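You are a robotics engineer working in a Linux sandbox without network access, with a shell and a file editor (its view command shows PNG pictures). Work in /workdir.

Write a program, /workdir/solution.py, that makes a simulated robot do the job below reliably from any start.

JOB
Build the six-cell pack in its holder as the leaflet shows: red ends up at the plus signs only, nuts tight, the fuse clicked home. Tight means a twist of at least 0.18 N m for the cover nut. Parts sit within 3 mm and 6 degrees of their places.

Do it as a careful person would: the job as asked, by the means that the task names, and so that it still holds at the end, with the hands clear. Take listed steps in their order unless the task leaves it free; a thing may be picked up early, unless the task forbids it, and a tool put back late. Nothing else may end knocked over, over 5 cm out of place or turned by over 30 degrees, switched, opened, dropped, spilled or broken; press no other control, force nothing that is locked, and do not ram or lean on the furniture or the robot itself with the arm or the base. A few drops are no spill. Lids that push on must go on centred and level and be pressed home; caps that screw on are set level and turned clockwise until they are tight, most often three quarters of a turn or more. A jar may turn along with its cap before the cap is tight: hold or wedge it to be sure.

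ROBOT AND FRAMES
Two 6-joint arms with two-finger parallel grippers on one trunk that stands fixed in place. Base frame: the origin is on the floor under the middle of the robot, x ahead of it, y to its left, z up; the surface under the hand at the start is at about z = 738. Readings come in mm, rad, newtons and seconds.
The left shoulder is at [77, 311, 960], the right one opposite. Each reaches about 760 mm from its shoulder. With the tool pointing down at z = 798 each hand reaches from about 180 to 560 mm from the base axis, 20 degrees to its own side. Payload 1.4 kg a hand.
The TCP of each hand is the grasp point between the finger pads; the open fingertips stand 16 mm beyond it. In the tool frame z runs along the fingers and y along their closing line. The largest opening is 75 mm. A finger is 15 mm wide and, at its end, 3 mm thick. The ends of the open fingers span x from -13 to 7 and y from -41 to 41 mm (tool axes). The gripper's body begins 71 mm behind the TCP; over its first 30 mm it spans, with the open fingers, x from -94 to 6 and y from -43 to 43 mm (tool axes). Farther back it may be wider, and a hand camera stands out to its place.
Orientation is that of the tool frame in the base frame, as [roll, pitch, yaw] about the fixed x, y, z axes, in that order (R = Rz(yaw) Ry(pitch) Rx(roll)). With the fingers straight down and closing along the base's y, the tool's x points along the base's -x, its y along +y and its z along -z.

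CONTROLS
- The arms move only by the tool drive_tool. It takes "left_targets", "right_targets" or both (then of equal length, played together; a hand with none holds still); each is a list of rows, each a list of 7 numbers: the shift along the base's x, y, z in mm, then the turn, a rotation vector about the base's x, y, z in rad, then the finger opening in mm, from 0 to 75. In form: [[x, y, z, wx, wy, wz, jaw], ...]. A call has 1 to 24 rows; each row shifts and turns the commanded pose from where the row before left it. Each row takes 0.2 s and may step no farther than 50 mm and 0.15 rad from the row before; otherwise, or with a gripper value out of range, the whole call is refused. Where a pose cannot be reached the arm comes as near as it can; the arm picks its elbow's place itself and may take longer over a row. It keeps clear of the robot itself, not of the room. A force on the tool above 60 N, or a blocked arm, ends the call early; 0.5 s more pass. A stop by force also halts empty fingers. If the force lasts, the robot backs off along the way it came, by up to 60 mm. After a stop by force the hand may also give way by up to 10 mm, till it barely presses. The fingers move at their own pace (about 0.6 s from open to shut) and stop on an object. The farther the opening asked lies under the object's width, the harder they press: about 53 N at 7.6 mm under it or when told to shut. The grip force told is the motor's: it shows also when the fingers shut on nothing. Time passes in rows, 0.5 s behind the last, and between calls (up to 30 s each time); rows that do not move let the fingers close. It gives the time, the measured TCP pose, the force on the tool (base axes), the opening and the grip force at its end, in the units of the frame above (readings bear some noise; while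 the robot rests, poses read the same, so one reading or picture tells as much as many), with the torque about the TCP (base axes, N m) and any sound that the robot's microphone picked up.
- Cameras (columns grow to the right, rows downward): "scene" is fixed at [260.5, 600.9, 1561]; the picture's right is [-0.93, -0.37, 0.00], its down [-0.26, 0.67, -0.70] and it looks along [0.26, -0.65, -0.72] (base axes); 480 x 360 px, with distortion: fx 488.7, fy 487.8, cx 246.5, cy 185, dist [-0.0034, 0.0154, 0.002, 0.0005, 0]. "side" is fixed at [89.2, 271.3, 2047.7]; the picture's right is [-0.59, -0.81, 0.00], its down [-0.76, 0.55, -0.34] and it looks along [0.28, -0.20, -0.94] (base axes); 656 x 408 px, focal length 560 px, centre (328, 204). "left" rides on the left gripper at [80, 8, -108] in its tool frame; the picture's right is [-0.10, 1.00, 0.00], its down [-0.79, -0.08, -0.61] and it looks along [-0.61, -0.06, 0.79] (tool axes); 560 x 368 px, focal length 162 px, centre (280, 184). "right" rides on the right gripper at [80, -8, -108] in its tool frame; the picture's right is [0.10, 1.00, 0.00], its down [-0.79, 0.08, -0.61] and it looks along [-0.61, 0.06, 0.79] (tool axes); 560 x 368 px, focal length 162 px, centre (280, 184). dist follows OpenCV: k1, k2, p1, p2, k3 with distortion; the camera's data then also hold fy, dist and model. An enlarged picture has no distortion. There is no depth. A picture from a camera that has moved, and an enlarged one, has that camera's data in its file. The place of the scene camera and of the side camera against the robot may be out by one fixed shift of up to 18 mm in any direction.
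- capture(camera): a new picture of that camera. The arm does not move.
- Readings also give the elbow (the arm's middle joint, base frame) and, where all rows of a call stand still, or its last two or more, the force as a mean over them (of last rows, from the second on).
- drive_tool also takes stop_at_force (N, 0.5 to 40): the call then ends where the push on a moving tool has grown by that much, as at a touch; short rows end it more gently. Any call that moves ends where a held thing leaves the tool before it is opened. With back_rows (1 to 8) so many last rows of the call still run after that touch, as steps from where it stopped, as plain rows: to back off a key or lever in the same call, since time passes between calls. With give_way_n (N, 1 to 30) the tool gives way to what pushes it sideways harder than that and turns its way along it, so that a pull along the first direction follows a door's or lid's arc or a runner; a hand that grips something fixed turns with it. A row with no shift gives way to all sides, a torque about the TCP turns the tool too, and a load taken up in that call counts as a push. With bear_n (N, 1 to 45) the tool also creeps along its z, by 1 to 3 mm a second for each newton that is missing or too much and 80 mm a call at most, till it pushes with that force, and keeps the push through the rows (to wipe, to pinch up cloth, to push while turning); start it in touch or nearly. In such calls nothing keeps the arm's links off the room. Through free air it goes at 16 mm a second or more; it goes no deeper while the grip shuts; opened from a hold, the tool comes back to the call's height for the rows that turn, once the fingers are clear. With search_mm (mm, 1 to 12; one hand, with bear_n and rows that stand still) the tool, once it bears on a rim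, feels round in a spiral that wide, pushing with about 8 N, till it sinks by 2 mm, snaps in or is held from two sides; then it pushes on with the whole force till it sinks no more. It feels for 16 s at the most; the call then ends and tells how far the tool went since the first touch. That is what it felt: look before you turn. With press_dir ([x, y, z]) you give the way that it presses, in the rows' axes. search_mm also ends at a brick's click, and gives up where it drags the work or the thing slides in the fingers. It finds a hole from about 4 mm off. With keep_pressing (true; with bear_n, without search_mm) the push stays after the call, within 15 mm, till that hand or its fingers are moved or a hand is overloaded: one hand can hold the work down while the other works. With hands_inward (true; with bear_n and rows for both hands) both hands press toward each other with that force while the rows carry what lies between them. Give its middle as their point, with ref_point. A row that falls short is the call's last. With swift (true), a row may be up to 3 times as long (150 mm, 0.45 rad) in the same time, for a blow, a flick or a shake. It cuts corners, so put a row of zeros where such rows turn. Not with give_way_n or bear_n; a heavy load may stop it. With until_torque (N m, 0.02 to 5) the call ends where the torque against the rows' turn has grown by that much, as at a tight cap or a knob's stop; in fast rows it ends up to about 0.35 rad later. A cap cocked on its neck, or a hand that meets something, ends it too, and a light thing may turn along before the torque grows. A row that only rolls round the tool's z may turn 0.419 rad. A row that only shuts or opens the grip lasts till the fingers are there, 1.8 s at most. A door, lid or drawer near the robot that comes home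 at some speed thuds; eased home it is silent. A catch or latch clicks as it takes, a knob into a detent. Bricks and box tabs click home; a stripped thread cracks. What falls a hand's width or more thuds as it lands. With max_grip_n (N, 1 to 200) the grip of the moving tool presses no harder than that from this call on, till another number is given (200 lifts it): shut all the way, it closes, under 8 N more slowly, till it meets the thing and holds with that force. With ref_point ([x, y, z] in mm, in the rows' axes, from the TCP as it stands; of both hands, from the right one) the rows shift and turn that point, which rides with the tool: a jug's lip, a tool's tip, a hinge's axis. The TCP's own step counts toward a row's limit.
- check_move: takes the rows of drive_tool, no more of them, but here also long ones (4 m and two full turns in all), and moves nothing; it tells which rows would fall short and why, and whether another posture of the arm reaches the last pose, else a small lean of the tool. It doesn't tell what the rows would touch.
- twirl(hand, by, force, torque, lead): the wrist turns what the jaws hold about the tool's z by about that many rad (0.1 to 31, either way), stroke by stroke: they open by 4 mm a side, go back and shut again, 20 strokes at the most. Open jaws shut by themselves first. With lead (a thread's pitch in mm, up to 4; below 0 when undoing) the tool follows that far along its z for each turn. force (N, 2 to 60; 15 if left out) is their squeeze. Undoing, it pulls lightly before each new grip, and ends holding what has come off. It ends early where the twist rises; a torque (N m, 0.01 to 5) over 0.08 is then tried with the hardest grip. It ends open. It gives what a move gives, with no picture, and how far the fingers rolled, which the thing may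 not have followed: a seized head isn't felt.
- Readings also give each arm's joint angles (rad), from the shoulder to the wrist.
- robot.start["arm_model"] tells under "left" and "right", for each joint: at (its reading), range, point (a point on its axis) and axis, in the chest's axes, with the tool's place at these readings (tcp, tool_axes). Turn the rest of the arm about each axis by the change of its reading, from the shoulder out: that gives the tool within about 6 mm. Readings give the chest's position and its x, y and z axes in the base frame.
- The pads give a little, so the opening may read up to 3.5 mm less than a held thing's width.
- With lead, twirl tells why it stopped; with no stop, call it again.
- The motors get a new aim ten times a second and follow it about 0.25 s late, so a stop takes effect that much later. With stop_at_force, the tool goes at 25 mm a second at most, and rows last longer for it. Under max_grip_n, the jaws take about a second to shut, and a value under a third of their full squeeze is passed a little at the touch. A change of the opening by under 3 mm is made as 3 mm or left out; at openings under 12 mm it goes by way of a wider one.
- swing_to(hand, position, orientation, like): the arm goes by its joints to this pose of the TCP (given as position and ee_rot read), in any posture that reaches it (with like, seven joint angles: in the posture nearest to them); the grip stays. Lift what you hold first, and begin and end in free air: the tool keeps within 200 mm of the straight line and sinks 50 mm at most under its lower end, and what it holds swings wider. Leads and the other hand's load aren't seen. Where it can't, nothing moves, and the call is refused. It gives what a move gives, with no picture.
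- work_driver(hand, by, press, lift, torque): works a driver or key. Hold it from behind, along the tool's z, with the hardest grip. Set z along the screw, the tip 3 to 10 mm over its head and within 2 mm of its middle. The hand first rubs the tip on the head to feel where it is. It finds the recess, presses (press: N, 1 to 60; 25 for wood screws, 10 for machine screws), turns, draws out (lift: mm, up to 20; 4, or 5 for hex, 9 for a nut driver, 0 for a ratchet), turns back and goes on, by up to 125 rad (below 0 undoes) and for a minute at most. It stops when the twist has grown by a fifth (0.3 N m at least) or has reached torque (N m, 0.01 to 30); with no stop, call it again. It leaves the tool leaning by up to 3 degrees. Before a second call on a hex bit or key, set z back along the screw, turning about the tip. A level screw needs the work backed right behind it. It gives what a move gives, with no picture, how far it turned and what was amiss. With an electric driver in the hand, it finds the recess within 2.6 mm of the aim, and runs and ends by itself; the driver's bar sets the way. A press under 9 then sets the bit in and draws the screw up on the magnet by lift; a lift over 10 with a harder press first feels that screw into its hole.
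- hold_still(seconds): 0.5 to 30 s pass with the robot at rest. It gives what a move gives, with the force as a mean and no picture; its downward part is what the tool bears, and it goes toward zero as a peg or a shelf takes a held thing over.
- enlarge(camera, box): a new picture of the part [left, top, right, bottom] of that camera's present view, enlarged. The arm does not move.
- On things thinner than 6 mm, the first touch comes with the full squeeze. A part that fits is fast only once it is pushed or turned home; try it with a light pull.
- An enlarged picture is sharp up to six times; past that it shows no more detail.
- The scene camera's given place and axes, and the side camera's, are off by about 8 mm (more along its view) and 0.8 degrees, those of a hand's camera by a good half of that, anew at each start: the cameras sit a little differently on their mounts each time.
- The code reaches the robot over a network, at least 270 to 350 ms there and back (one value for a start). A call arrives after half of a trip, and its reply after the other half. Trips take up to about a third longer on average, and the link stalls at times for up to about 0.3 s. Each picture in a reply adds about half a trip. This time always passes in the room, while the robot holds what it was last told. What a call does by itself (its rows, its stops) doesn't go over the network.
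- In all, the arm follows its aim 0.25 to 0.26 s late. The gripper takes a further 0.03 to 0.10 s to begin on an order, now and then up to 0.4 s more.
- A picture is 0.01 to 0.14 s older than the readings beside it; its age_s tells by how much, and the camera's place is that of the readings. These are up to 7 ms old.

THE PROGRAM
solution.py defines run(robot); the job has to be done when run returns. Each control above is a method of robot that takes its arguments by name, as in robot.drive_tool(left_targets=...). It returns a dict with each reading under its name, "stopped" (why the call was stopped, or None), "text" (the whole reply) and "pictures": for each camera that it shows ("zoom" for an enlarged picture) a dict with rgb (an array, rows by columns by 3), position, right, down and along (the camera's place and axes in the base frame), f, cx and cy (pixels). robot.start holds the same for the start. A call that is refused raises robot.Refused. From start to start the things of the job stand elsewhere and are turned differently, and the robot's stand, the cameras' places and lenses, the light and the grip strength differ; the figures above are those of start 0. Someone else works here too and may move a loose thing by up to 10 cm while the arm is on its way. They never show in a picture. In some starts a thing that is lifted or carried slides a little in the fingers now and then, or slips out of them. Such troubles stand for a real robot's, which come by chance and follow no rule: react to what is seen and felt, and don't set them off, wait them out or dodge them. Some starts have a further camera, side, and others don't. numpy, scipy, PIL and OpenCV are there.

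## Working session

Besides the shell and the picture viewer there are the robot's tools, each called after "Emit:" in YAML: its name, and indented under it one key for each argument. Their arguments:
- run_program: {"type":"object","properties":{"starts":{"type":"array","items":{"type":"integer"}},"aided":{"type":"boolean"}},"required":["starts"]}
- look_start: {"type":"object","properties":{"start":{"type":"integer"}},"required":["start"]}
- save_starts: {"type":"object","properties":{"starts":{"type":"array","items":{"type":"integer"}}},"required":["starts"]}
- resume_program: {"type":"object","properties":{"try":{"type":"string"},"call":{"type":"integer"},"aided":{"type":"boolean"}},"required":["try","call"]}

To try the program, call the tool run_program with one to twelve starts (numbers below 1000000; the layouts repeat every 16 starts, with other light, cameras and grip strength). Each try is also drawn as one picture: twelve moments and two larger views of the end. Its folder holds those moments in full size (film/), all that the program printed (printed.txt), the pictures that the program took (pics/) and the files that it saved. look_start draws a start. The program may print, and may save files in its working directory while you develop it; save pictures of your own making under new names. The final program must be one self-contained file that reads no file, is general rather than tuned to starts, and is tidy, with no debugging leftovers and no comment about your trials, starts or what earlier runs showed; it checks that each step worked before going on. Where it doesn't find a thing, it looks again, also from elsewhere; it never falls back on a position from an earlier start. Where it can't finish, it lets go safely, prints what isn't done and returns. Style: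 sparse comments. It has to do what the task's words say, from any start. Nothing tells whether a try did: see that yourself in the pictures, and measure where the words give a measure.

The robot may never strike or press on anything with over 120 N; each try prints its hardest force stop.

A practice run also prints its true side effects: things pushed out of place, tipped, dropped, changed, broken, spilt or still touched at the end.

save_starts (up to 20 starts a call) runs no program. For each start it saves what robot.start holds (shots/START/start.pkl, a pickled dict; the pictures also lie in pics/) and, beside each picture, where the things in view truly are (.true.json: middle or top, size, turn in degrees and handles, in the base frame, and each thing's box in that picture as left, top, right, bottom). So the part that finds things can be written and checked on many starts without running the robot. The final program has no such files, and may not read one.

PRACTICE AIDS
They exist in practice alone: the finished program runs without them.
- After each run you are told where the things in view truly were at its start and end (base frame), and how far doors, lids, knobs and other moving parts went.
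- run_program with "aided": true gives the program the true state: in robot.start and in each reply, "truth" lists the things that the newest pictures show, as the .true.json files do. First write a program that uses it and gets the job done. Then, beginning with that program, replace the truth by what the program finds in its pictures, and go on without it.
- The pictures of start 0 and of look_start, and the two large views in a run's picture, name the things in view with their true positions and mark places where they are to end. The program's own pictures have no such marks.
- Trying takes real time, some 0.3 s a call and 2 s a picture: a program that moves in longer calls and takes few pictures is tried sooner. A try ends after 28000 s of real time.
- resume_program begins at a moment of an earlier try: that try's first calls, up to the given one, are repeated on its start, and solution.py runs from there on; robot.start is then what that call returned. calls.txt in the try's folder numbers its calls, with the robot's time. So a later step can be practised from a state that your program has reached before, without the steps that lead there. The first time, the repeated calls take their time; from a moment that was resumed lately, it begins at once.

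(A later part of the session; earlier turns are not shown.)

```bash
cd /workdir && cat src/h_job.py
```

```text
# ------------------------------------------------------------------ the job

BOARD_SEAT, COVER_SEAT = 74.4, 30.7
LID = COVER_SEAT + COVER_H
FUSE_SEAT = LID + SOCKET_H

LEAFLET = [(kind, (i * PITCH, j * PITCH / 2, CELL_SEAT))
           for kind, i, j in ((PLUS, 0, 1), (PLUS, -1, -1), (PLUS, 1, -1), (MINUS, -1, 1), (MINUS, 1, 1), (MINUS, 0, -1))]
LEAFLET += [(CONTACT_BOARD, (0, 0, BOARD_SEAT)), (PACK_COVER, (0, 0, COVER_SEAT)),
            (COVER_NUT, (POST, 0, LID)), (COVER_NUT, (-POST, 0, LID)), (PLUG_FUSE, (0, 0, FUSE_SEAT))]

# Heights of a part's origin over the plate: where it is clear of all, where it enters, where it may be let go
# if it sticks, where it is let go. play: how far off it may be as it enters. ends: how far from its middle it
# enters. push: the most that it is urged with (N).
Way = collections.namedtuple("Way", "clear mouth enough stop play ends push")
WAYS = {PLUS: Way(90, DECK, 23, 18, 2.5, 0, 1.2), MINUS: Way(90, DECK, 23, 18, 2.5, 0, 1.2),
        CONTACT_BOARD: Way(112, POST_TOP, BOARD_SEAT + 3, BOARD_SEAT, 1, POST, 1.2),
        PACK_COVER: Way(114, POST_TOP - 52, COVER_SEAT + 3, COVER_SEAT, 1, POST, 1.2),
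        COVER_NUT: Way(110, POST_TOP, 93, 90, 1.5, 0, 1.2),
        PLUG_FUSE: Way(124, FUSE_SEAT + 11.5, FUSE_SEAT + 10.3, FUSE_SEAT + 7.7, 1, 10, 3.6)}


class Gauge:
    """Measures where the held part is against the pack, with the worker's camera and perhaps the other hand's."""

    def __init__(self, scene, seat, arm, *watchers):
        self.scene, self.seat, self.arm, self.drift = scene, seat, arm, np.eye(4)
        self.skews = {eye: (np.eye(4), ARM_DOUBT) for eye in (*watchers, arm)}
        self.read(8, afresh=True)

    def views(self, eye, afresh):
        part, (holder, case) = self.arm.held, self.scene.built[:2]
        small = part.kind.hull.radius < 25
        if afresh or not small:
            yield eye.look(np.vstack([part.corners, holder.corners, case.corners]), 4)
        if small:
            yield eye.look(around(np.vstack([part.corners, Thing(part.kind, case.T @ self.seat).corners]), 8))

    def read(self, slack=3, afresh=False):
        """Sets pose, the part's pose in the case's frame."""
        arm, part, case = self.arm, self.arm.held, self.scene.built[1]
        arm.check_grip()
        part.T = self.drift @ arm.T @ arm.hold
        estimates = [(inv(case.T) @ part.T, spread(slack, slack))]
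        for eye, (skew, cov) in self.skews.items():
            hand = [] if eye is arm else [(fingers(arm.width), skew @ part.T @ inv(arm.hold), 1.5)]
            cov = cov + (spread(1.5, 0.2) if eye is arm else spread(0.3, 0.05))
            for i, view in enumerate(self.views(eye, afresh)):
                guess = view.tool @ arm.hold if eye is arm else skew @ part.T
                skew, cov = self.skews[eye] = self.scene.anchor(view, skew, cov, afresh and not i, hand)
            others = self.scene.scenery(view, part.middle, part, skew=skew) + hand
            for reach in slack, 12:
                fit = locate(view, part.kind.shape, [guess], spread(reach, (reach, reach, 0.1 if part.kind.round else reach)),
                             reach, others, 1 if reach < 4 else 3)
                if fit.good:
                    unsure = fit.cov(spread(10, 5)) + carried(cov, fit.T, skew @ case.T)
                    estimates.append((inv(skew @ case.T) @ fit.T, unsure + spread(0.15, 0.1) + along(view, fit.T)))
                    arm.hold = inv(view.tool) @ fit.T if eye is arm else arm.hold
                    break
        if len(estimates) == 1:
            raise Setback(f"the {part.kind.name} is not to be seen in the fingers")
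        self.pose = blend(estimates)
        part.T = case.T @ self.pose
        self.drift = part.T @ inv(arm.T @ arm.hold)


def along(view, T):
    """Covariance for how poorly one picture tells a distance."""
    ray = np.r_[apply(inv(T), view.T[:3, 3]), 0, 0, 0]
    return 0.005**2 * np.outer(ray, ray)


class Job(Bench):
    @property
    def case(self):
        return self.built[1]

    def skew(self, arm, doubted=None):
        """How far this arm's reckoning is off at the pack."""
        view = arm.look(np.vstack([t.corners for t in self.built]), 4)
        return self.anchor(view, np.eye(4), ARM_DOUBT, True, doubted=doubted)[0]

    def rise(self, arm, thing, seat):
        """Measures a part that sits in the pack, and gives its height over its seat."""
        skew, kind = self.skew(arm, thing), thing.kind
        home, most = shifted(thing.T, EZ * (seat + self.case.T[2, 3] - thing.T[2, 3])), WAYS[kind].enough - seat
        guesses = [skew @ shifted(home, EZ * h) for h in np.arange(0, most + 2, 4)]
        view = arm.look(np.vstack([around(Thing(kind, T).corners, 3) for T in guesses]))
        lean, others = 3 if kind in (PLUS, MINUS, PLUG_FUSE) else 1, self.scenery(view, thing.middle, thing, skew=skew)
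        fit = locate(view, kind.shape, guesses, spread((0.5, 0.5, 4), (lean, lean, 0.5)), 5, others, 6)
        off = (inv(skew @ home) @ fit.T)[:3, 3]
        if not fit.good or norm(off[:2]) > 3 or not -2.5 < off[2] < most + 3 or agreement(view, kind.shape, fit.T, others) < 0.5:
            raise Setback(f"the {kind.name} is not in its place")
        thing.T = shifted(home, off[2] * EZ) if kind in (COVER_NUT, PACK_COVER) else inv(skew) @ fit.T
        return off[2]

    def feed(self, gauge, way, aside):
        """Lowers the held part into its place in small steps, by sight. False if it sticks."""
        arm, part, stalls, last = gauge.arm, gauge.arm.held, 0, np.inf
        for _ in range(24):
            height = gauge.pose[2, 3] + way.ends * abs(gauge.pose[2, 0])
            over, off = height - way.mouth, norm((gauge.pose - gauge.seat)[:2, 3] - aside)
            drop = np.clip(0.6 * over + 0.5, 0.5, 20) * (off < 6)
            if over < -2.5 or over < 2.5 * way.play and off < way.play - 1:
                drop = min(height - way.stop, 16)
            if over < 1 and height > last - 0.4:
                stalls, drop = stalls + 1, 0.5
            elif over < -2.5:
                stalls = min(stalls, 1)
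            last = height
            if height < way.stop + 2 or stalls > (3 if height < way.enough else 5) or arm.T[2, 3] - arm.goal[2, 3] > 14:
                break
            if stalls > 3:
                arm.wiggle(1.5 * stalls - 3.5)
            else:
                want = self.case.T @ pose((*(gauge.seat[:2, 3] + aside), gauge.pose[2, 3] - drop), gauge.seat[:3, :3])
                if part.kind.round:
                    want = pose(want[:3, 3], rot(between(part.T[:3, 2], EZ)) @ part.T[:3, :3])
                arm.move(want @ inv(part.T) @ arm.goal, 4, wrench(-EZ * way.push * stalls / 3, part.T[:3, 3] - arm.T[:3, 3]))
            gauge.read()
        return height < way.enough and off < 3.5

    def plug(self, gauge):
        """Pushes the held fuse on into its socket. False if it stays where it is."""
        arm, travel = gauge.arm, gauge.pose[2, 3] - FUSE_SEAT
        start = arm.T[2, 3]
        arm.shift(EZ * (start - travel - arm.goal[2, 3]), 4)
        arm.bear(apply(arm.goal, arm.hold[:3, 3]), travel, 17)
        return arm.snapped or arm.T[2, 3] < start - travel + 6.5

    def watchers(self, arm, x):
        """Brings the other hand's camera up, if there is a place for it."""
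        other = self.other(arm)
        P = vantage(other, arm, arm.goal, apply(self.case.T, (x, 0, 92)),
                    np.vstack([self.built[0].corners, apply(arm.goal @ arm.hold, arm.held.kind.hull.points[::20])]))
        if P is None:
            return []
        other.jaw = 75.0
        self.cross(other, P)
        return [other]

    def insert(self, kind, x, y):
        """Fetches a part, feeds it into its place and lets go. Gives the arm, which is left over the part."""
        way, watchers = WAYS[kind], []
        lowest = FUSE_SEAT if kind is PLUG_FUSE else way.stop
        plan = self.fetch(kind, [self.case.T @ pose((x, y, lowest)) @ S for S in kind.turns])
        arm, part, seat = plan.arm, plan.arm.held, inv(self.case.T) @ plan.goal
        self.travel(arm, shifted(plan.goal, EZ * (way.clear - lowest)) @ inv(arm.hold))
        for again, aside in enumerate(np.array([(0, 0), (0, 0), (0.7, 0.7), (-0.7, -0.7), (0.7, -0.7), (-0.7, 0.7)])):
            if not watchers and (again or way.play < 2):
                watchers = self.watchers(arm, x)
            arm.settle()
            self.sight_held(arm)
            gauge = Gauge(self, seat, arm, *watchers)
            if kind is PLUG_FUSE:
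                aside = aside + (inv(self.case.T) @ self.part(PACK_COVER).T)[:2, 3]
            if self.feed(gauge, way, aside) and (kind is not PLUG_FUSE or self.plug(gauge)):
                break
            arm.shift(EZ * (arm.T[2, 3] - arm.goal[2, 3] + 8 + max(0, way.mouth - gauge.pose[2, 3])), 4, load=NO_LOAD)
        else:
            raise Setback(f"the {kind.name} does not go in")
        arm.shift(0 * EZ, load=NO_LOAD)
        arm.let_go(SPARE - 2)
        part.T = self.case.T @ seat
        self.loose.remove(part)
        self.built.append(part)
        return arm

    def part(self, kind):
        return next(t for t in reversed(self.built) if t.kind is kind)

    def hover(self, part):
        """Brings shut fingers over a part in the pack. Gives the arm and the pose at which they touch its top."""
        def touching(yaw, tilt):
            P = tool((*part.middle[:2], part.corners[:, 2].max()), yaw, tilt)
            return P @ pose((-5.5, 0, -16))

        square = wrap(heading(self.case.T[:3, 1]), np.pi)
        _, arm, yaw, tilt = max(((min(0.8, self.ease(part, arm, 0, touching(square + yaw, tilt))) - tilt - 0.2 * abs(yaw), arm, square + yaw, tilt)
                                 for arm in self.arms for yaw in rad(np.arange(-60, 61, 15)) for tilt in TILTS[TILTS > 0.1]), key=FIRST)
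        self.travel(arm, shifted(touching(yaw, tilt), 35 * EZ))
        return arm, functools.partial(touching, yaw, tilt)

    def press(self, part, seat):
        """Presses a part down, harder and harder until it snaps in. Gives the arm."""
        arm, touching = self.hover(part)
        travel = self.rise(arm, part, seat)
        arm.jaw = 0.0
        arm.move(shifted(self.skew(arm) @ touching(), 8 * EZ), 5)
        arm.trim(1.2)
        arm.shift(-8 * EZ, 3)
        arm.bear(apply(arm.goal, (5.5, 0, 16)), travel, 29)
        arm.shift(35 * EZ, 8)
        arm.grip(50)
        return arm

    def stroke(self, nut):
        """The arm, and the poses of the longest clockwise stroke that it can make round a nut."""
        axis, best = apply(self.case.T, (*apply(inv(self.case.T), nut.middle)[:2], LID + 3)), (0, None, None)
        for arm, tilt in itertools.product(self.arms, rad((20, 25, 30, 35, 40, 45))):
            P = tool(axis, 0, tilt) @ pose(-PINCH)
            P = shifted(P, EZ * (axis[2] - apply(P, TIP_CORNERS)[:, 2].min()))
            ring = [turned(P, EZ * yaw, axis) for yaw in rad(np.arange(150, -151, -6))]
            for easy, poses in itertools.groupby(ring, lambda T: self.ease(nut, arm, 18, T) > 0.3):
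                poses = list(poses)
                cut = max(0, len(poses) - 24)
                if easy and (worth := min(len(poses), 26) - 20 * tilt + 20) > best[0]:
                    best = worth, arm, poses[cut // 2:][:24]
        if best[1] is None:
            raise Setback("no hand can turn the nut")
        return best[1:]

    def tighten(self, nut):
        """Runs a nut down, stroke by stroke, until it sits on the lid and resists."""
        arm, stroke = self.stroke(nut)
        stroke, lead = [inv(self.case.T) @ T for T in stroke], 0.8 * (len(stroke) - 1) / 60
        arm.jaw = 18 + SPARE
        self.travel(arm, shifted(self.case.T @ stroke[0], 25 * EZ))
        firm, idle = 0, 0
        for _ in range(18):
            gap = self.rise(arm, nut, LID)
            if firm > 1 and gap < 1.5:
                return arm.shift(45 * EZ, 10)
            path = list(self.skew(arm) @ self.case.T @ stroke)
            arm.move(path[0], 5)
            arm.trim(1.2)
            idle += gap < 1
            for _ in range(int(np.clip(gap / lead, 1, 5))):
                arm.grip(0)
                try:
                    arm.play(path[1:], [wrench(-1.5 * (gap > 4.5) * EZ)] * len(path), until_torque=0.3 if idle < 7 else 0.21)
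                    firm = 0
                except Stopped as stop:
                    firm += "torque" in str(stop)
                arm.grip(18 + SPARE)
                done = min(range(len(path)), key=lambda i: norm(rotvec(inv(path[i]) @ arm.T)))
                arm.play(path[done::-1], [NO_LOAD] * len(path))
                if firm > 1:
                    break
        raise Setback("the nut does not come tight")

    def finish(self, arm, part, seat):
        """Sees a part home."""
        if part.kind is COVER_NUT:
            return self.tighten(part)
        for last in False, False, True:
            heard = part.kind is not PLUG_FUSE or last or any(a.snapped for a in self.arms)
            if self.rise(arm, part, seat) < 1.5 and heard:
                return
            if not last:
                arm = self.press(part, seat)
        raise Setback(f"the {part.kind.name} does not go home")

    def recover(self, n, kind, place):
        """Empties the hands and looks at everything anew. The part in hand may have dropped into its place."""
        self.withdraw()
        self.built[n:] = [Thing(kind, self.case.T @ pose(place))]
        try:
            self.rise(self.hover(self.built[n])[0], self.built[n], place[2])
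        except Setback:
            self.built.pop()
        self.survey()
        if sum(t.kind is kind for t in self.rest()) > STOCK[kind]:
            del self.built[n:]

    def step(self, n, kind, place):
        self.tried = []
        for arm in self.arms:
            arm.snapped = False
        for attempt in range(6):
            try:
                if attempt:
                    self.recover(n, kind, place)
                arm = self.insert(kind, *place[:2]) if len(self.built) <= n else self.hover(self.built[n])[0]
                return self.finish(arm, self.built[n], place[2])
            except (Setback, self.robot.Refused) as trouble:
                print(f"{kind.name}: {trouble}")
        raise Setback(f"the {kind.name} could not be fitted")


def run(robot):
    job, done = Job(robot), 0
    try:
        job.get_bearings()
        for kind, place in LEAFLET:
            job.step(done + 2, kind, place)
            done += 1
    except (Setback, robot.Refused) as trouble:
        print(f"Stopping: {trouble}.")
    with contextlib.suppress(Setback, robot.Refused):
        job.withdraw()
    print("Not done: " + ", ".join(kind.name for kind, _ in LEAFLET[done:]) if LEAFLET[done:] else "The pack is built.")
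```

```bash
cd /workdir && cat src/d_arm.py src/e_plan.py
```

```text
# ------------------------------------------------------------------ one arm

STIFFNESS = np.array([80.0, 80.0, 80.0, 10.0, 10.0, 10.0])
DROOP = np.array([1, 1.01, 1, 0.993, 1, 1])
NO_LOAD = np.zeros(6)


class Setback(Exception):
    """A step did not come off."""


class Stopped(Setback):
    """A move was ended early."""


def glide(A, B, step, least=1):
    """Poses along the straight way from A to B, at most step (mm) apart."""
    shift, turn = B[:3, 3] - A[:3, 3], rotvec(B @ inv(A))
    n = max(least, int(max(norm(shift), 280 * norm(turn)) / step) + 1)
    return [pose(A[:3, 3] + t * shift, rot(t * turn) @ A[:3, :3]) for t in np.arange(1, n + 1) / n]


def sweep(hand, A, B, step):
    """The same with the joints turning evenly, easing in and out."""
    qa, qb = joints(hand, A), joints(hand, B)
    for n in itertools.count(1):
        path = [forward(hand, qa + (qb - qa) * (1 - np.cos(t)) / 2) for t in np.linspace(0, np.pi, n + 1)]
        if all(len(glide(a, b, step)) == 1 for a, b in itertools.pairwise(path)):
            return path[1:]


def wrench(force, arm=(0, 0, 0), torque=(0, 0, 0)):
    """A load for the tool to exert: a force that acts at arm (mm) from it, and a torque."""
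    return np.r_[force, np.cross(arm, force) / 1000 + torque]


class Arm:
    """Works in true poses: the offsets of the joints and of the camera's mount are learnt from pictures.

    The joints are springs, so a load is exerted by aiming each of them that much beyond the goal.
    """

    def __init__(self, robot, hand):
        self.robot, self.hand, self.reply = robot, hand, robot.start
        self.lens = robot.start["pictures"][hand]
        self.errors, self.jaw, self.held, self.hold = np.zeros(12), 75.0, None, None
        self.snapped, self.grey = False, None
        self.relax()
        self.mount = inv(self.T) @ camera_pose(self.lens)

    def read(self, name):
        return np.array(self.reply[f"{self.hand}_{name}"], float)

    @property
    def reading(self):
        return pose(self.read("position"), Rotation.from_euler("xyz", self.read("ee_rot")).as_matrix())

    @property
    def T(self):
        return forward(self.hand, DROOP * joints(self.hand, self.reading) + self.errors[:6])

    @property
    def eye(self):
        """The camera in the tool frame."""
        return self.mount @ twist(self.errors[6:])

    @property
    def width(self):
        return float(self.read("width"))

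    def relax(self):
        self.aim, self.goal, self.sag, self.load = self.reading, self.T, np.zeros(6), NO_LOAD

    def play(self, path, loads=None, **options):
        """Drives through the poses, with a load for each, on top of the held thing's weight."""
        rows, aim, borne = [], self.aim, wrench(EZ * (self.held.kind.weight if self.held else 0))
        for T, load in zip(path, loads or [self.load] * len(path)):
            q = joints(self.hand, T)
            if q is None:
                raise Setback("a place is out of reach")
            q = (q - self.errors[:6]) / DROOP + self.sag + levers(self.hand, q) @ (load + borne) / STIFFNESS
            for step in glide(aim, forward(self.hand, q), 41):
                rows.append([*(step[:3, 3] - aim[:3, 3]), *rotvec(step @ inv(aim)), self.jaw])
                aim = step
        for i in range(0, len(rows), 24):
            self.send(rows[i:i + 24], **options)
        self.aim, self.goal, self.load = aim, T, load

    def send(self, rows, **options):
        self.reply = self.robot.drive_tool(**{f"{self.hand}_targets": np.array(rows, float).tolist()}, **options)
        self.snapped |= bool(re.search("heard:.*(snap|click)", self.reply["text"]))
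        if self.reply["stopped"] or "out of reach" in self.reply["text"]:
            self.relax()
            raise Stopped(self.reply["stopped"] or f"the {self.hand} arm fell short")

    def move(self, T, step=20, load=None, rows=1, **options):
        """Straight to a pose, the load changing evenly on the way."""
        path = glide(self.goal, T, step, rows)
        loads = np.linspace(self.load, self.load if load is None else load, len(path) + 1)[1:]
        self.play(path, list(loads), **options)

    def shift(self, d, step=20, **options):
        self.move(shifted(self.goal, d), step, **options)

    def wiggle(self, radius):
        t = np.linspace(0, 1, 24)
        spiral = radius * np.sin(np.pi * t**1.6) * np.exp(6j * np.pi * t)
        self.play([shifted(self.goal, (z.real, z.imag, 0)) for z in spiral])

    def bear(self, point, travel, most):
        """Pushes down at a point, harder and harder, until something snaps or the tool has gone farther than it should."""
        lever = point - self.goal[:3, 3]
        for force in np.arange(2, most + 1, 3):
            self.shift(0 * EZ, load=wrench(-force * EZ, lever), rows=5)
            if self.snapped or norm((self.goal - self.T)[:3, 3]) > travel + 5 + 0.35 * force:
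                break
        self.shift(0 * EZ, load=NO_LOAD, rows=8)

    def settle(self):
        """Takes the place where the tool has come to rest as its goal."""
        self.sag = np.clip(self.sag + joints(self.hand, self.goal) - joints(self.hand, self.T), -0.02, 0.02)
        self.goal = self.T

    def trim(self, within=1.5, tries=3):
        """Takes up what the soft joints leave between the tool and its goal."""
        goal = self.goal
        for _ in range(tries):
            miss = untwist(inv(goal) @ self.T)
            if max(norm(miss[:3]), 100 * norm(miss[3:])) < within:
                break
            self.settle()
            self.move(goal)

    def grip(self, jaw):
        self.jaw = min(jaw, 75.0)
        if abs(self.width - self.jaw) > 1:
            self.send([[0] * 6 + [self.jaw]])

    def check_grip(self):
        if self.held is None or self.width < 5:
            self.held = None
            raise Setback("the part has slipped out of the fingers")

    def let_go(self, spare):
        self.grip(self.width + spare + 1)
        self.held = None
        self.shift(45 * EZ, 12, load=NO_LOAD)

    def look(self, points, pad=3):
        """An enlarged picture that holds these points, as far as the camera can see them."""
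        whole = View(self.lens, self.T @ self.eye)
        uv = np.clip(whole.project(points), 0, whole.size)
        size = whole.size * np.clip(((np.ptp(uv, axis=0) + 2 * pad) / whole.size).max(), 1 / 6, 1)
        corner = np.clip((uv.min(0) + uv.max(0) - size) / 2, 0, whole.size - size)
        return self.zoom(np.r_[corner, corner + size])

    def zoom(self, frame):
        return self.view(self.robot.enlarge(camera=self.hand, box=np.rint(frame).astype(int).tolist())["pictures"]["zoom"])

    def panorama(self):
        """All that the camera sees below the fingers, put together from six enlarged pictures."""
        whole, slots = View(self.lens, None), []
        for row, column in itertools.product(range(2), range(3)):
            corner = whole.size * (column, row)
            tile = self.zoom(np.r_[corner, corner + whole.size] / 3)
            scale = 3 * whole.f / tile.f
            warp = np.c_[np.diag(scale), 3 * whole.centre + 1 - corner - scale * tile.centre]
            slots.append(cv2.warpAffine(tile.rgb, warp, whole.size, borderMode=cv2.BORDER_REPLICATE))
        rgb = np.vstack([np.hstack(slots[:3]), np.hstack(slots[3:])])
        self.grey = tone(np.median(rgb[::8, ::8], axis=(0, 1)))
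        return self.view({**tile.picture, "rgb": rgb, **{key: 3 * self.lens[key] for key in ("f", "cx", "cy")}})

    def view(self, picture):
        q = DROOP * joints(self.hand, camera_pose(picture) @ inv(self.mount))
        return View(picture, forward(self.hand, q + self.errors[:6]) @ self.eye, self, q)


class Calibration:
    """Solves for both arms' errors and the holder's pose from sightings of the holder and the fingers."""
    SIGMA = np.r_[[0.04] * 6, [4.0] * 3, [0.01] * 3]

    def __init__(self, arms):
        self.arms, self.sightings, self.holder = arms, [], None

    def add(self, view, fit, on_hand=False):
        slack = spread(0.4, 0.5) if on_hand else spread(0.7, 0.1, fit.T, view.tool)
        self.sightings.append((view.arm, None if on_hand else view.q, inv(fit.T) @ view.T,
                               inv(np.linalg.cholesky(2 * fit.cov() + slack))))
        if self.holder is None and not on_hand:
            self.holder = flat(fit.T[:3, 3], heading(fit.T[:3, 0]))
        start = np.r_[np.zeros(4), *(a.errors for a in self.arms)]
        best = least_squares(self.misfit, start, method="lm", x_scale="jac", ftol=1e-2).x
        for a, errors in zip(self.arms, best[4:].reshape(-1, 12)):
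            a.goal = forward(a.hand, joints(a.hand, a.goal) + (errors - a.errors)[:6])
            a.errors = errors
        if self.holder is not None:
            self.holder = self.holder @ flat(best[:3], best[3])

    def misfit(self, v):
        errors = dict(zip(self.arms, v[4:].reshape(-1, 12)))
        rest = [v[:4] / (100, 100, 100, 1), *(e / self.SIGMA for e in errors.values())]
        for arm, q, camera, whiten in self.sightings:
            eye = arm.mount @ twist(errors[arm][6:])
            if q is not None:
                eye = inv(self.holder @ flat(v[:3], v[3])) @ forward(arm.hand, q + errors[arm][:6]) @ eye
            miss = whiten @ untwist(camera @ inv(eye))
            rest.append(miss / (1 + (miss / 4) ** 2) ** 0.2)
        return np.concatenate(rest)


# ------------------------------------------------------ clearance and grasps

class Hull:
    """Convex pieces that stand for a body when clearances are reckoned."""

    def __init__(self, solids, step=4.0):
        most = max(len(s.offsets) for s in solids)
        self.normals = np.array([np.resize(s.normals, (most, 3)) for s in solids])
        self.offsets = np.array([np.resize(s.offsets, most) for s in solids])
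        self.middles, self.radii = np.array([s.middle for s in solids]), np.array([s.radius for s in solids])
        points = []
        for s in solids:
            faces = abs(s.corners @ s.normals.T - s.offsets) < 1e-3
            for i, j in itertools.combinations(range(len(s.corners)), 2):
                if (faces[i] & faces[j]).sum() > 1:
                    points.append(np.linspace(s.corners[i], s.corners[j], int(norm(s.corners[i] - s.corners[j]) / step) + 2))
        self.points = np.unique(np.vstack(points).round(1), axis=0)
        self.middle = self.points.mean(0)
        self.radius = norm(self.points - self.middle, axis=1).max()

    def distance(self, points, within):
        points = points[norm(points - self.middle, axis=1) < self.radius + within]
        if not len(points):
            return within
        near = (norm(points.mean(0) - self.middles, axis=1) < self.radii + within + norm(np.ptp(points, axis=0)))
        planes = points @ self.normals[near].reshape(-1, 3).T - self.offsets[near].ravel()
        return planes.reshape(len(points), near.sum(), self.offsets.shape[1]).max(2).min(initial=within)

    def gap(self, T, other, at, within=25.0):
        M = inv(at) @ T
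        if norm(apply(M, self.middle) - other.middle) > self.radius + other.radius + within:
            return within
        return min(other.distance(apply(M, self.points), within), self.distance(apply(inv(M), other.points), within))


def slab(low, high):
    return Solid(list(itertools.product(*zip(low, high))), "table")


def prism(x, y, r, z0, z1):
    a = (np.arange(8) + 0.5) * np.pi / 4
    return Solid([(x + 1.04 * r * np.cos(t), y + 1.04 * r * np.sin(t), z) for t in a for z in (z0, z1)], "table")


@functools.cache
def finger_hull(opening):
    return Hull(fingers(opening), 3)


def wrist_hull():
    stalk = Solid([(x, y, z + h) for x, z in ((-20, -160), (80, -108)) for y in (-12, 12) for h in (-10, 10)], "table")
    return Hull([slab((-96, -64, -101), (8, 64, -58)), prism(-44, 0, 40, -170, -101), prism(-44, 0, 62, -270, -150),
                 slab((63, -24, -125), (97, 24, -91)), stalk], 8)


WRIST = wrist_hull()
TILTS = rad(np.arange(-35, 71, 5))
PINCH = np.array([-1.5, 0, 8.5])
TIP_CORNERS = np.array([(x, y, 16) for x in (-5.5, 5.5) for y in (-1, 1)])
HAND = np.vstack([WRIST.points, finger_hull(60).points])


def resting(height, roll=0):
    return pose(EZ * height, rot(EX * rad(roll)))


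class Kind:
    """cue: the colour it is noticed by. faces: how it may rest on the table. turns: the yaws that leave it looking the same.

    grips: (closing axis, middle, width) in its own frame. weight: in newtons.
    """

    def __init__(self, name, shape, solids, cue="warm", faces=(np.eye(4),), turns=1, grips=(), weight=0.0):
        self.name, self.shape, self.hull, self.cue, self.faces = name, shape, Hull(solids), cue, faces
        self.turns = [flat((0, 0, 0), k * 2 * np.pi / turns) for k in range(turns)]
        self.round, self.grips, self.weight = turns > 2, grips, weight


PLUS, MINUS = (Kind(name, shape, [prism(0, 0, CELL_R, 0, CELL_H)], "cool", [resting(0), resting(CELL_R, 90)], 24,
                    [(EX, EZ * (CELL_H - 5.5), 2 * CELL_R)], 0.65)
               for name, shape in (("red-up cell", PLUS_CELL), ("red-down cell", MINUS_CELL)))
COVER_NUT = Kind("nut", NUT, [prism(0, 0, 9, 0, NUT_H)], "warm", [resting(0), resting(8.6, 90)], 24, [(EX, EZ * 8, 18)])
CONTACT_BOARD = Kind("contact board", BOARD, [slab((-51, -24.5, 0), (51, 24.5, 8))], "cool",
                     grips=[(EY, np.array([x, 0, 5]), BOARD_W) for x in (0, -34, 34)], weight=0.2)
PACK_COVER = Kind("cover", COVER, [slab((-55, -29, 0), (55, 29, COVER_H)), slab((-16.4, -5, 0), (16.4, 5, COVER_H + SOCKET_H))],
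                  "dark", [resting(0), resting(29, 90)], 2,
                  [(EY, EZ * (COVER_H - 12), 58), (EX, EZ * (COVER_H + 8), 32.7), (EY, EZ * (COVER_H + 8), 10.5)], 0.3)
PLUG_FUSE = Kind("fuse", FUSE, [slab((-14.5, -4.5, 0), (14.5, 4.5, 20.2)), slab((-11.7, -0.5, -11.5), (11.7, 0.5, 0))],
                 "warm", [resting(4.5, 90), resting(18.5)], 2,
                 [(EX, EZ * 15, 29), (EX, EZ * 6, 29), *((EZ, np.array([7 * s, 0, 4.35]), 31.7) for s in BOTH)])
PACK_HOLDER = Kind("holder", HOLDER, [slab((-80, -55, -PLATE), (80, 55, 1)), slab((-60.5, -35.6, 0), (60.5, 35.6, 9.2))])
CELL_CASE = Kind("case", CASE, [slab((-55, -30, 0), (64, 30, DECK)), *(prism(POST * s, 0, 2.4, DECK, POST_TOP) for s in BOTH)])
PACK = Kind("holder with its case", HOLDER + CASE, [slab((-80, -55, -PLATE), (80, 55, 1))], faces=[resting(PLATE)])
CELL_RACK = Kind("cell block", CELL_BLOCK, [slab((-112, -26, 0), (112, 26, 26))], turns=2)
FUSE_RACK = Kind("fuse block", FUSE_BLOCK, [slab((-28, -23, 0), (28, 23, 7)), slab((-18.4, -7.2, 7), (18.4, 7.2, 18.5))],
                 faces=[resting(0), resting(18.5, 180)], turns=2)


class Thing:
    def __init__(self, kind, T):
        self.kind, self.T = kind, T

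    @property
    def corners(self):
        return apply(self.T, corners_of(self.kind.shape))

    @property
    def middle(self):
        return apply(self.T, self.kind.hull.middle)

    @property
    def upright(self):
        return self.T[2, 2] > 0.8

    @property
    def alike(self):
        """The poses that it may just as well be said to have."""
        return [self.T @ S for S in self.kind.turns] if self.kind.round and self.upright else [self.T]


def clearance(T, opening, things, table):
    """The room (mm) round the fingers, and round the rest of the hand, at this pose."""
    tips, (x, _, z) = finger_hull(round(opening)), apply(T, WRIST.points).T
    stand = np.maximum(x - 154, np.minimum(x - 106, z - 916))
    return (min((tips.gap(T, t.kind.hull, t.T) for t in things), default=25.0),
            min([z.min() - table, stand.min(), *(WRIST.gap(T, t.kind.hull, t.T) for t in things)]))


def comfort(hand, T, opening, things, table):
    """How well a pose suits an arm: 1 is easy, under 0 won't do."""
    free = leeway(hand, T)
    if free < 0.06 or (free := min(free, leeway(hand, shifted(T, 50 * EZ)) + 0.03)) < 0.06:
        return -1.0
    q = joints(hand, T)
    tips, rest = clearance(T, opening, things, table)
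    marks = np.array([(free - 0.06) / 0.3, (q[2] - 0.6) / 0.6, (tips - 0.5) / 7, (rest - 4) / 16, (0.15 - T[2, 2]) / 0.65])
    if marks.min() < 0:
        return -1.0
    return 0.3 + min(1.0, marks.min()) + 0.05 * np.minimum(marks, 1).sum() - 0.08 * (abs(q[4] - np.pi / 2) + abs(T[2, 0] + 0.4))


def grasps(thing):
    """(width, tool pose in the thing's frame) for each way to pinch it with the fingertips clear of the table."""
    kind, up = thing.kind, thing.T[2, :3]
    level = max(kind.faces, key=lambda face: abs(face[2, :3] @ up))[:3, :3]
    level = level if level[2] @ up > 0 else level @ rot(EZ * np.pi)
    floor = (kind.hull.points @ up).min() + 1
    for (axis, middle, width), sign, tilt in itertools.product(kind.grips, BOTH[len(thing.alike) > 1:], TILTS):
        if abs(level[2] @ axis) < 0.5:
            G = pose(R=level.T) @ tool((0, 0, 0), heading(sign * level @ axis) - np.pi / 2, tilt)
            G = shifted(G, middle - apply(G, PINCH))
            yield width, shifted(G, up * max(0.0, floor - (apply(G, TIP_CORNERS * (1, width / 2 + 6, 1)) @ up).min()))


def swivelled(T, angle):
    """A tool pose turned about the vertical through its pinch."""
    return turned(T, EZ * angle, apply(T, PINCH)) if angle else T


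def breadth(width, swivel):
    return width / np.cos(swivel) + 22 * np.tan(abs(swivel))


def beads(hand, T):
    """An arm as a string of balls, the fingertips first: middles and radii."""
    frames = links(hand, joints(hand, T))
    elbow, wrist = frames[2][:3, 3], frames[3][:3, 3]
    middles = np.vstack([apply(T, [(-5, 0, -15), (80, 0, -108), (-35, 0, -80), (-44, 0, -170)]),
                         np.linspace(wrist, elbow, 5)])
    return middles, np.array([45, 30, 75, 60, 55, 50, 50, 50, 60])


def apart(a, b):
    return (norm(a[0][:, None] - b[0], axis=2) - a[1][:, None] - b[1]).min()


def vantage(watcher, worker, T, target, whole):
    """A pose from which one hand's camera sees what the other hand does at T, and the whole work; or None."""
    middles, radii = busy = beads(worker.hand, T)
    own_ray, best = unit(target - apply(T, worker.eye[:3, 3])), (-np.inf, None)
    for far, rise, bearing in itertools.product((230, 280, 340), rad((25, 38)), rad(np.arange(-120, 121, 10))):
        ray = rot(EZ * bearing) @ rot(EY * rise) @ EX
        along = np.clip((target - middles[1:]) @ ray, 0, far)
        open_view = (norm(target - np.outer(along, ray) - middles[1:], axis=1) - radii[1:]).min()
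        across = abs(np.sin(bearing - heading(own_ray)))
        worth = 2 * min(across, 1.5 - across) - far / 300 + min(open_view, 30) / 30
        for aside, tilt in itertools.product(rad((0, -20, 20, -35, 35)), rad((35, 45, 25, 55, 15))):
            if worth < best[0]:
                break
            P = tool((0, 0, 0), bearing + aside, tilt)
            P = shifted(P, target - far * ray - apply(P, watcher.eye[:3, 3]))
            view = View(watcher.lens, P @ watcher.eye)
            cut = 1 - view.inside(view.project(whole)).mean()
            _, down, ahead = ray @ view.T[:3, :3]
            if (worth - cut > best[0] and -0.7 * ahead < down < -0.2 * ahead and P[2, 3] > target[2] + 45
                    and leeway(watcher.hand, P) > 0.15 and joints(watcher.hand, P)[2] > 0.7
                    and apart(beads(watcher.hand, P), busy) > 45):
                best = worth - cut, P
    return best[1]
```

```bash
cd /workdir && cat src/c_shapes.py src/f_scene.py
```

```text
# ---------------------------------------------------------------- the things
# Holder and case: origin on the plate under the case's middle, x toward the yellow plug, signs at -y.

PLATE, DECK, PITCH, POST, POST_TOP = 8.6, 30.3, 24.5, 46.0, 95.2
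CELL_R, CELL_H, CELL_SEAT = 10.5, 70.0, 4.0
BOARD_W, BOARD_H, COVER_H, SOCKET_H, NUT_H = 49.0, 6.0, 54.3, 12.0, 11.8
BOTH = (-1, 1)

HOLDER = [box((0, 0, -PLATE / 2), (159.2, 109.7, PLATE), "wood", 2.5)]
HOLDER += [drum(71 * s, 46.3 * t, 3.5, 0, 1.5, "metal", rims=(1,), sides=False) for s in BOTH for t in BOTH]
HOLDER += [box((0, 33.6 * s, 4.6), (121, 4, 9.2), "white", 2.5) for s in BOTH]
HOLDER += [box((58.5 * s, 0, 4.6), (4, 63.2, 9.2), "white", 2.5) for s in BOTH]

CASE = [box((0, 0, DECK / 2), (109.3, 59.7, DECK), "case", 2), box((59.2, 0, 22), (9, 15.6, 8.2), "yellow")]
CASE += [drum(POST * s, 0, 2.35, DECK, POST_TOP - 1, "metal", 1, rims=()) for s in BOTH]
CASE += [drum(POST * s, 0, 1.45, POST_TOP - 1, POST_TOP, "metal", rims=(1,), sides=False) for s in BOTH]
CASE += [spot(i * PITCH, s * PITCH / 2, 11.77, DECK, "hole", 2) for i in (-1, 0, 1) for s in BOTH]
CASE += [box((i * PITCH, -29.85, 20.1), (16.1, 0.1, 14.2), "red" if i else "white") for i in (-1, 0, 1)]
CASE += [box((s * PITCH, -29.85, 20.1), size, "white") for s in BOTH for size in ((10.5, 0.2, 2.7), (2.7, 0.2, 10.5))]
CASE += [box((0, -29.85, 20.1), (10.4, 0.2, 2.5), "hole")]

PLUS_CELL = [drum(0, 0, CELL_R, 0, 58.2, "teal"), drum(0, 0, CELL_R, 58.2, 68.3, "red", rims=()),
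             drum(0, 0, 9.75, 68.3, 69.8, "red", 1, rims=(1,), sides=False), spot(0, 0, 8.05, 69.8, "white", 1),
             drum(0, 0, 4.0, 69.8, 70.4, "metal", 1, rims=(1,), sides=False)]
MINUS_CELL = [drum(0, 0, CELL_R, 0.5, 11.8, "red"), drum(0, 0, CELL_R, 11.8, 69, "teal", rims=()),
              drum(0, 0, 9.75, 69, 70, "teal", 1, rims=(1,), sides=False), spot(0, 0, 8.03, 70, "metal", 0.7)]

BOARD = [box((0, 0, BOARD_H / 2), (102, BOARD_W, BOARD_H), "white"), box((0, 0, 6.75), (77.9, 46.8, 1.5), "green")]
BOARD += [box((i * PITCH, 0, 7.75), (6.9, 31.9, 0.5), "metal") for i in (-1, 0, 1)]
BOARD += [box((12.3 * s, 12 * t, 8.2), (6, 6, 0.1), "case") for s in BOTH for t in BOTH]
BOARD += [drum(POST * s, 0, 4.7, BOARD_H, 8.1, "brass", 1, sides=False) for s in BOTH]
BOARD += [spot(POST * s, 0, 2.8, 8.1, "metal", 1) for s in BOTH]
BOARD += [box((45, 15.45 * s, 7), (11, 15.9, 2), "yellow") for s in BOTH]

COVER = [box((0, 0, 25.9), (110.2, 58, 51.8), "glass", 2), box((0, 0, 53.05), (110.2, 58, 2.5), "lid"),
         box((0, 0, COVER_H + SOCKET_H / 2), (32.7, 10.5, SOCKET_H), "lid", 1)]
COVER += [spot(POST * s, 0, 3.05, COVER_H, "metal", 0.8) for s in BOTH]

NUT = [drum(0, 0, 8.3, 0, 1, "red", 0.8, rims=(0,), sides=False), drum(0, 0, 8.83, 1, 10.4, "red", 0.8, rims=()),
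       drum(0, 0, 7.85, 10.4, NUT_H, "red", 0.8, rims=(1,), sides=False), spot(0, 0, 2.75, NUT_H, "hole", 0.7)]

FUSE = [box((0, 0, 10.1), (29, 9, 20.2), "orange", 1)] + [box((7.9 * s, 0, -5.75), (7.6, 1, 11.5), "metal", 1) for s in BOTH]

CELL_BLOCK = [box((0, 0, 13), (223.5, 51.8, 26), "block", 3)] + [spot(36 * i - 90, 0, 12, 26, "brass", 2) for i in range(6)]
FUSE_BLOCK = [box((0, 0, 3.4), (56, 45.7, 6.8), "block"), box((0, 0, 12.6), (36.7, 14.3, 11.7), "block")]


@functools.cache
def fingers(opening):
    """Both fingers in the tool frame."""
    shape = []
    for s in BOTH:
        def at(x, out, z):
            return x, s * (opening / 2 + 0.0236 * (16 - z) + out), z

        tip, heel, bend, back = at(5.5, 0, 16), at(-5.5, 0, 16), at(-21, 0, 0), at(-52.5, 0, -45)
        outer, knee, root = at(5.5, 3, 16), at(6, 6.8, -10.8), at(7, 24.7, -62)
        shape.append(Solid([tip, heel, bend, back, outer, knee, at(-5.5, 3, 16), at(-21, 4.2, 0), at(-52.5, 5.7, -45),
                            at(6.7, 0, -45), at(6.7, 6.8, -45)], "finger",
                           [(tip, heel), (heel, bend), (bend, back), (outer, knee), (tip, outer)], 0.6))
        shape.append(Solid([knee, root, at(6, 0, -10.8), at(7, 0, -62), at(-60, 0, -62), at(-60, 24.7, -62)], "finger",
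                           [(knee, root)]))
    return shape


# ------------------------------------------------------------ finding things

AREA = np.array([(190, -520), (735, 520)])
STOCK = {CELL_RACK: 1, CONTACT_BOARD: 1, PLUS: 3, MINUS: 3, PACK_COVER: 1, FUSE_RACK: 1, PLUG_FUSE: 1, COVER_NUT: 2}
CUES = {"warm": (4.5, 0, -4.5), "cool": (-5, 5, 0), "dark": (-1.6, -1.6, -1.6)}
ARM_DOUBT = spread(7, 0.7)
OTHER_WAY_UP = {PLUS: MINUS, MINUS: PLUS}


def on_table(T, shift, height, lean, turn):
    """Covariance of the pose of a thing that rests on something."""
    return spread((shift, shift, height), (lean, lean, turn), T, flat(T[:3, 3]))


class Scene:
    """What lies where. The pack's parts are in built, the holder and the case first; all else is loose."""

    def __init__(self):
        self.built, self.loose, self.table = [], [], 738.0

    def rest(self, *things):
        return [t for t in self.built + self.loose if t not in things]

    def scenery(self, view, middle, *things, skew=np.eye(4)):
        """The other bodies that may hide a place, or lie behind it."""
        near = [t for t in self.rest(*things) if norm(t.middle - middle) < 120 + t.kind.hull.radius]
        return [(fingers(view.arm.width), view.tool, 1.5), *((t.kind.shape, skew @ t.T, 0.0) for t in near)]

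    def patches(self, view, cue):
        """(pixel, radius in mm) of each patch of this colour that no known thing explains, the largest first."""
        mask = (view.shades @ np.float32(CUES[cue]) > 1).astype(np.uint8)
        for shape, T in [(fingers(view.arm.width), view.tool), *((t.kind.shape, t.T) for t in self.rest())]:
            for corners in (apply(T, solid.corners) for solid in shape):
                if apply(inv(view.T), corners)[:, 2].min() > 10:
                    outline = cv2.convexHull(np.int32(view.project(corners).round()))
                    cv2.polylines(cv2.fillConvexPoly(mask, outline, 0), [outline], True, 0, 7)
        _, _, stats, middles = cv2.connectedComponentsWithStats(cv2.morphologyEx(mask, cv2.MORPH_OPEN, np.ones((3, 3))))
        places = view.on_level(middles[1:], self.table + 15)
        radii = np.sqrt(stats[1:, 4] / np.pi) * apply(inv(view.T), places)[:, 2] / view.f[0]
        near = ((places[:, :2] > AREA[0] - 40) & (places[:, :2] < AREA[1] + 40)).all(1)
        return sorted(zip(middles[1:][near], radii[near]), key=lambda patch: -patch[1])

    def tell_apart(self, views, thing):
        """Turns a thing end for end where the colours say so. True if it did."""
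        if thing.kind in OTHER_WAY_UP:
            twin = Thing(OTHER_WAY_UP[thing.kind], thing.T)
        elif len(thing.kind.turns) == 1:
            twin = Thing(thing.kind, thing.T @ flat((0, 0, 0), np.pi))
        else:
            return False
        own, other = (sum(agreement(view, t.kind.shape, t.T, self.scenery(view, t.middle, thing)) for view in views)
                      for t in (thing, twin))
        if other > own:
            thing.kind, thing.T = twin.kind, twin.T
        return other > own

    def proof(self, views, thing):
        """How well the views bear a thing out, 0 to 1. Its pose is taken from the one that shows it best."""
        kind, seen = thing.kind, []
        for view in views:
            others = self.scenery(view, thing.middle, thing)
            fit = locate(view, kind.shape, [thing.T], on_table(thing.T, 6, 2, 0.5, 1), 10, others, 2)
            seen.append((fit.count * (0.3 + 0.7 * agreement(view, kind.shape, fit.T, others)), fit))
        count, best = max(seen, key=FIRST)
        thing.T = best.T
        taken = any(t.kind.hull.distance(apply(inv(t.T), [thing.middle]), 1) < 0 for t in self.rest(thing))
        if count < 20 or taken or (thing.middle[:2] != np.clip(thing.middle[:2], *AREA)).any():
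            return 0.0
        return sum(map(FIRST, seen)) / sum(fit.expected for _, fit in seen)

    def trials(self, views, view, kind, uv, radius):
        """(how sure, thing) for each face on which a thing that shows as this patch may rest."""
        size = kind.hull.radius
        for face in kind.faces if 0.12 * size < radius < 1.4 * size else ():
            middle = apply(face, kind.hull.middle)
            at = view.on_level(uv, self.table + middle[2])
            period = 360 / len(kind.turns) if abs(face[2, 2]) > 0.9 else 360
            guesses = [flat(at, yaw) @ pose(-middle) @ face for yaw in rad(np.arange(0, period, 10 if size > 50 else 15))]
            cov = on_table(face, size, *{PACK: (20, 4), PLUG_FUSE: (4, 15)}.get(kind, (2, 0.5)), 8 if period > 15 else 0.1)
            others = self.scenery(view, at)
            fit = locate(view, kind.shape, guesses, cov, 3 + 0.6 * size, others, 2 + len(guesses) // 8)
            if fit.score > 0.35:
                thing = Thing(kind, refine([view], kind.shape, fit.T, cov, others, (5, 2.5)).T)
                self.tell_apart(views, thing)
                yield self.proof(views, thing) - (face is not kind.faces[0]) * 1.8 / size, thing

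    def search(self, views, kind, level):
        """Gives the things of this kind that the views show and that are not yet known."""
        for view in views:
            tried = []
            while fresh := [p for p in self.patches(view, kind.cue) if all(norm(p[0] - uv) > 2 for uv in tried)]:
                for uv, radius in fresh:
                    tried.append(uv)
                    sure, thing = max(self.trials(views, view, kind, uv, radius), key=FIRST, default=(0, None))
                    if sure > level:
                        yield thing
                        break

    def lacking(self, kind):
        kinds = {kind, OTHER_WAY_UP.get(kind, kind)}
        return max(0, sum(map(STOCK.get, kinds)) - sum(t.kind in kinds for t in self.rest()))

    def search_rack(self, views, rack):
        for T in sorted((rack.T @ pose((36 * i - 90, 0, 6)) for i in range(6)), key=lambda T: T[0, 3]):
            if self.lacking(PLUS) and all(norm(t.T[:3, 3] - T[:3, 3]) > 15 for t in self.rest(rack)):
                cells = [Thing(kind, T) for kind in (PLUS, MINUS)]
                sure, cell = max(((self.proof(views, cell), cell) for cell in cells), key=FIRST)
                if sure > 0.5 and norm(cell.T[:3, 3] - T[:3, 3]) < 12:
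                    self.loose.append(cell)

    def take_stock(self, views):
        for level, kind in itertools.product((0.62, 0.52), STOCK):
            for thing in itertools.islice(self.search(views, kind, level), self.lacking(kind)):
                self.loose.append(thing)
            for rack in [t for t in self.loose if t.kind is kind is CELL_RACK]:
                self.search_rack(views, rack)
        for cell in self.loose:
            if cell.kind in OTHER_WAY_UP and not cell.upright and sum(t.kind is cell.kind for t in self.rest()) > 3:
                cell.kind, cell.T = OTHER_WAY_UP[cell.kind], cell.T @ pose(EZ * CELL_H, rot(EY * np.pi))

    def anchor(self, view, skew, cov, afresh, extra=(), doubted=None):
        """Where the view shows the pack, as a shift from where it is known to be, and the covariance at the case.

        The case has play in the holder, and the cover on the case, so their places are brought up to date.
        """
        def find(thing, play, slack):
            unsure = carried(cov, thing.T, case.T) + play
            others = [*self.scenery(view, thing.middle, thing, skew=skew), *extra]
            return locate(view, thing.kind.shape, [skew @ thing.T], unsure, slack, others, 1 + slack // 5), unsure

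        holder, case = self.built[:2]
        bodies = [holder, case, *(t for t in self.built if t.kind is PACK_COVER and t is not doubted)]
        if afresh:
            fit, thing = max(((find(t, 0, 18)[0], t) for t in bodies), key=lambda found: found[0].count * found[0].score)
            skew = fit.T @ inv(thing.T)
        for thing in bodies:
            play = spread((0.6, 0.6, 0.05), (0.05, 0.05, 0.5)) * {holder: 0, case: 1}.get(thing, 0.3)
            fit, unsure = find(thing, play, 3)
            if fit.good:
                moved = thing.T @ twist(play @ np.linalg.solve(unsure, untwist(inv(skew @ thing.T) @ fit.T)))
                move = flat((*moved[:2, 3], thing.T[2, 3]), heading(moved[:3, 0])) @ inv(thing.T)
                for above in self.built[1:] if thing is case else [thing]:
                    above.T = move @ above.T
                skew, cov = fit.T @ inv(thing.T), carried(fit.cov(unsure), case.T, thing.T)
        return skew, cov
```

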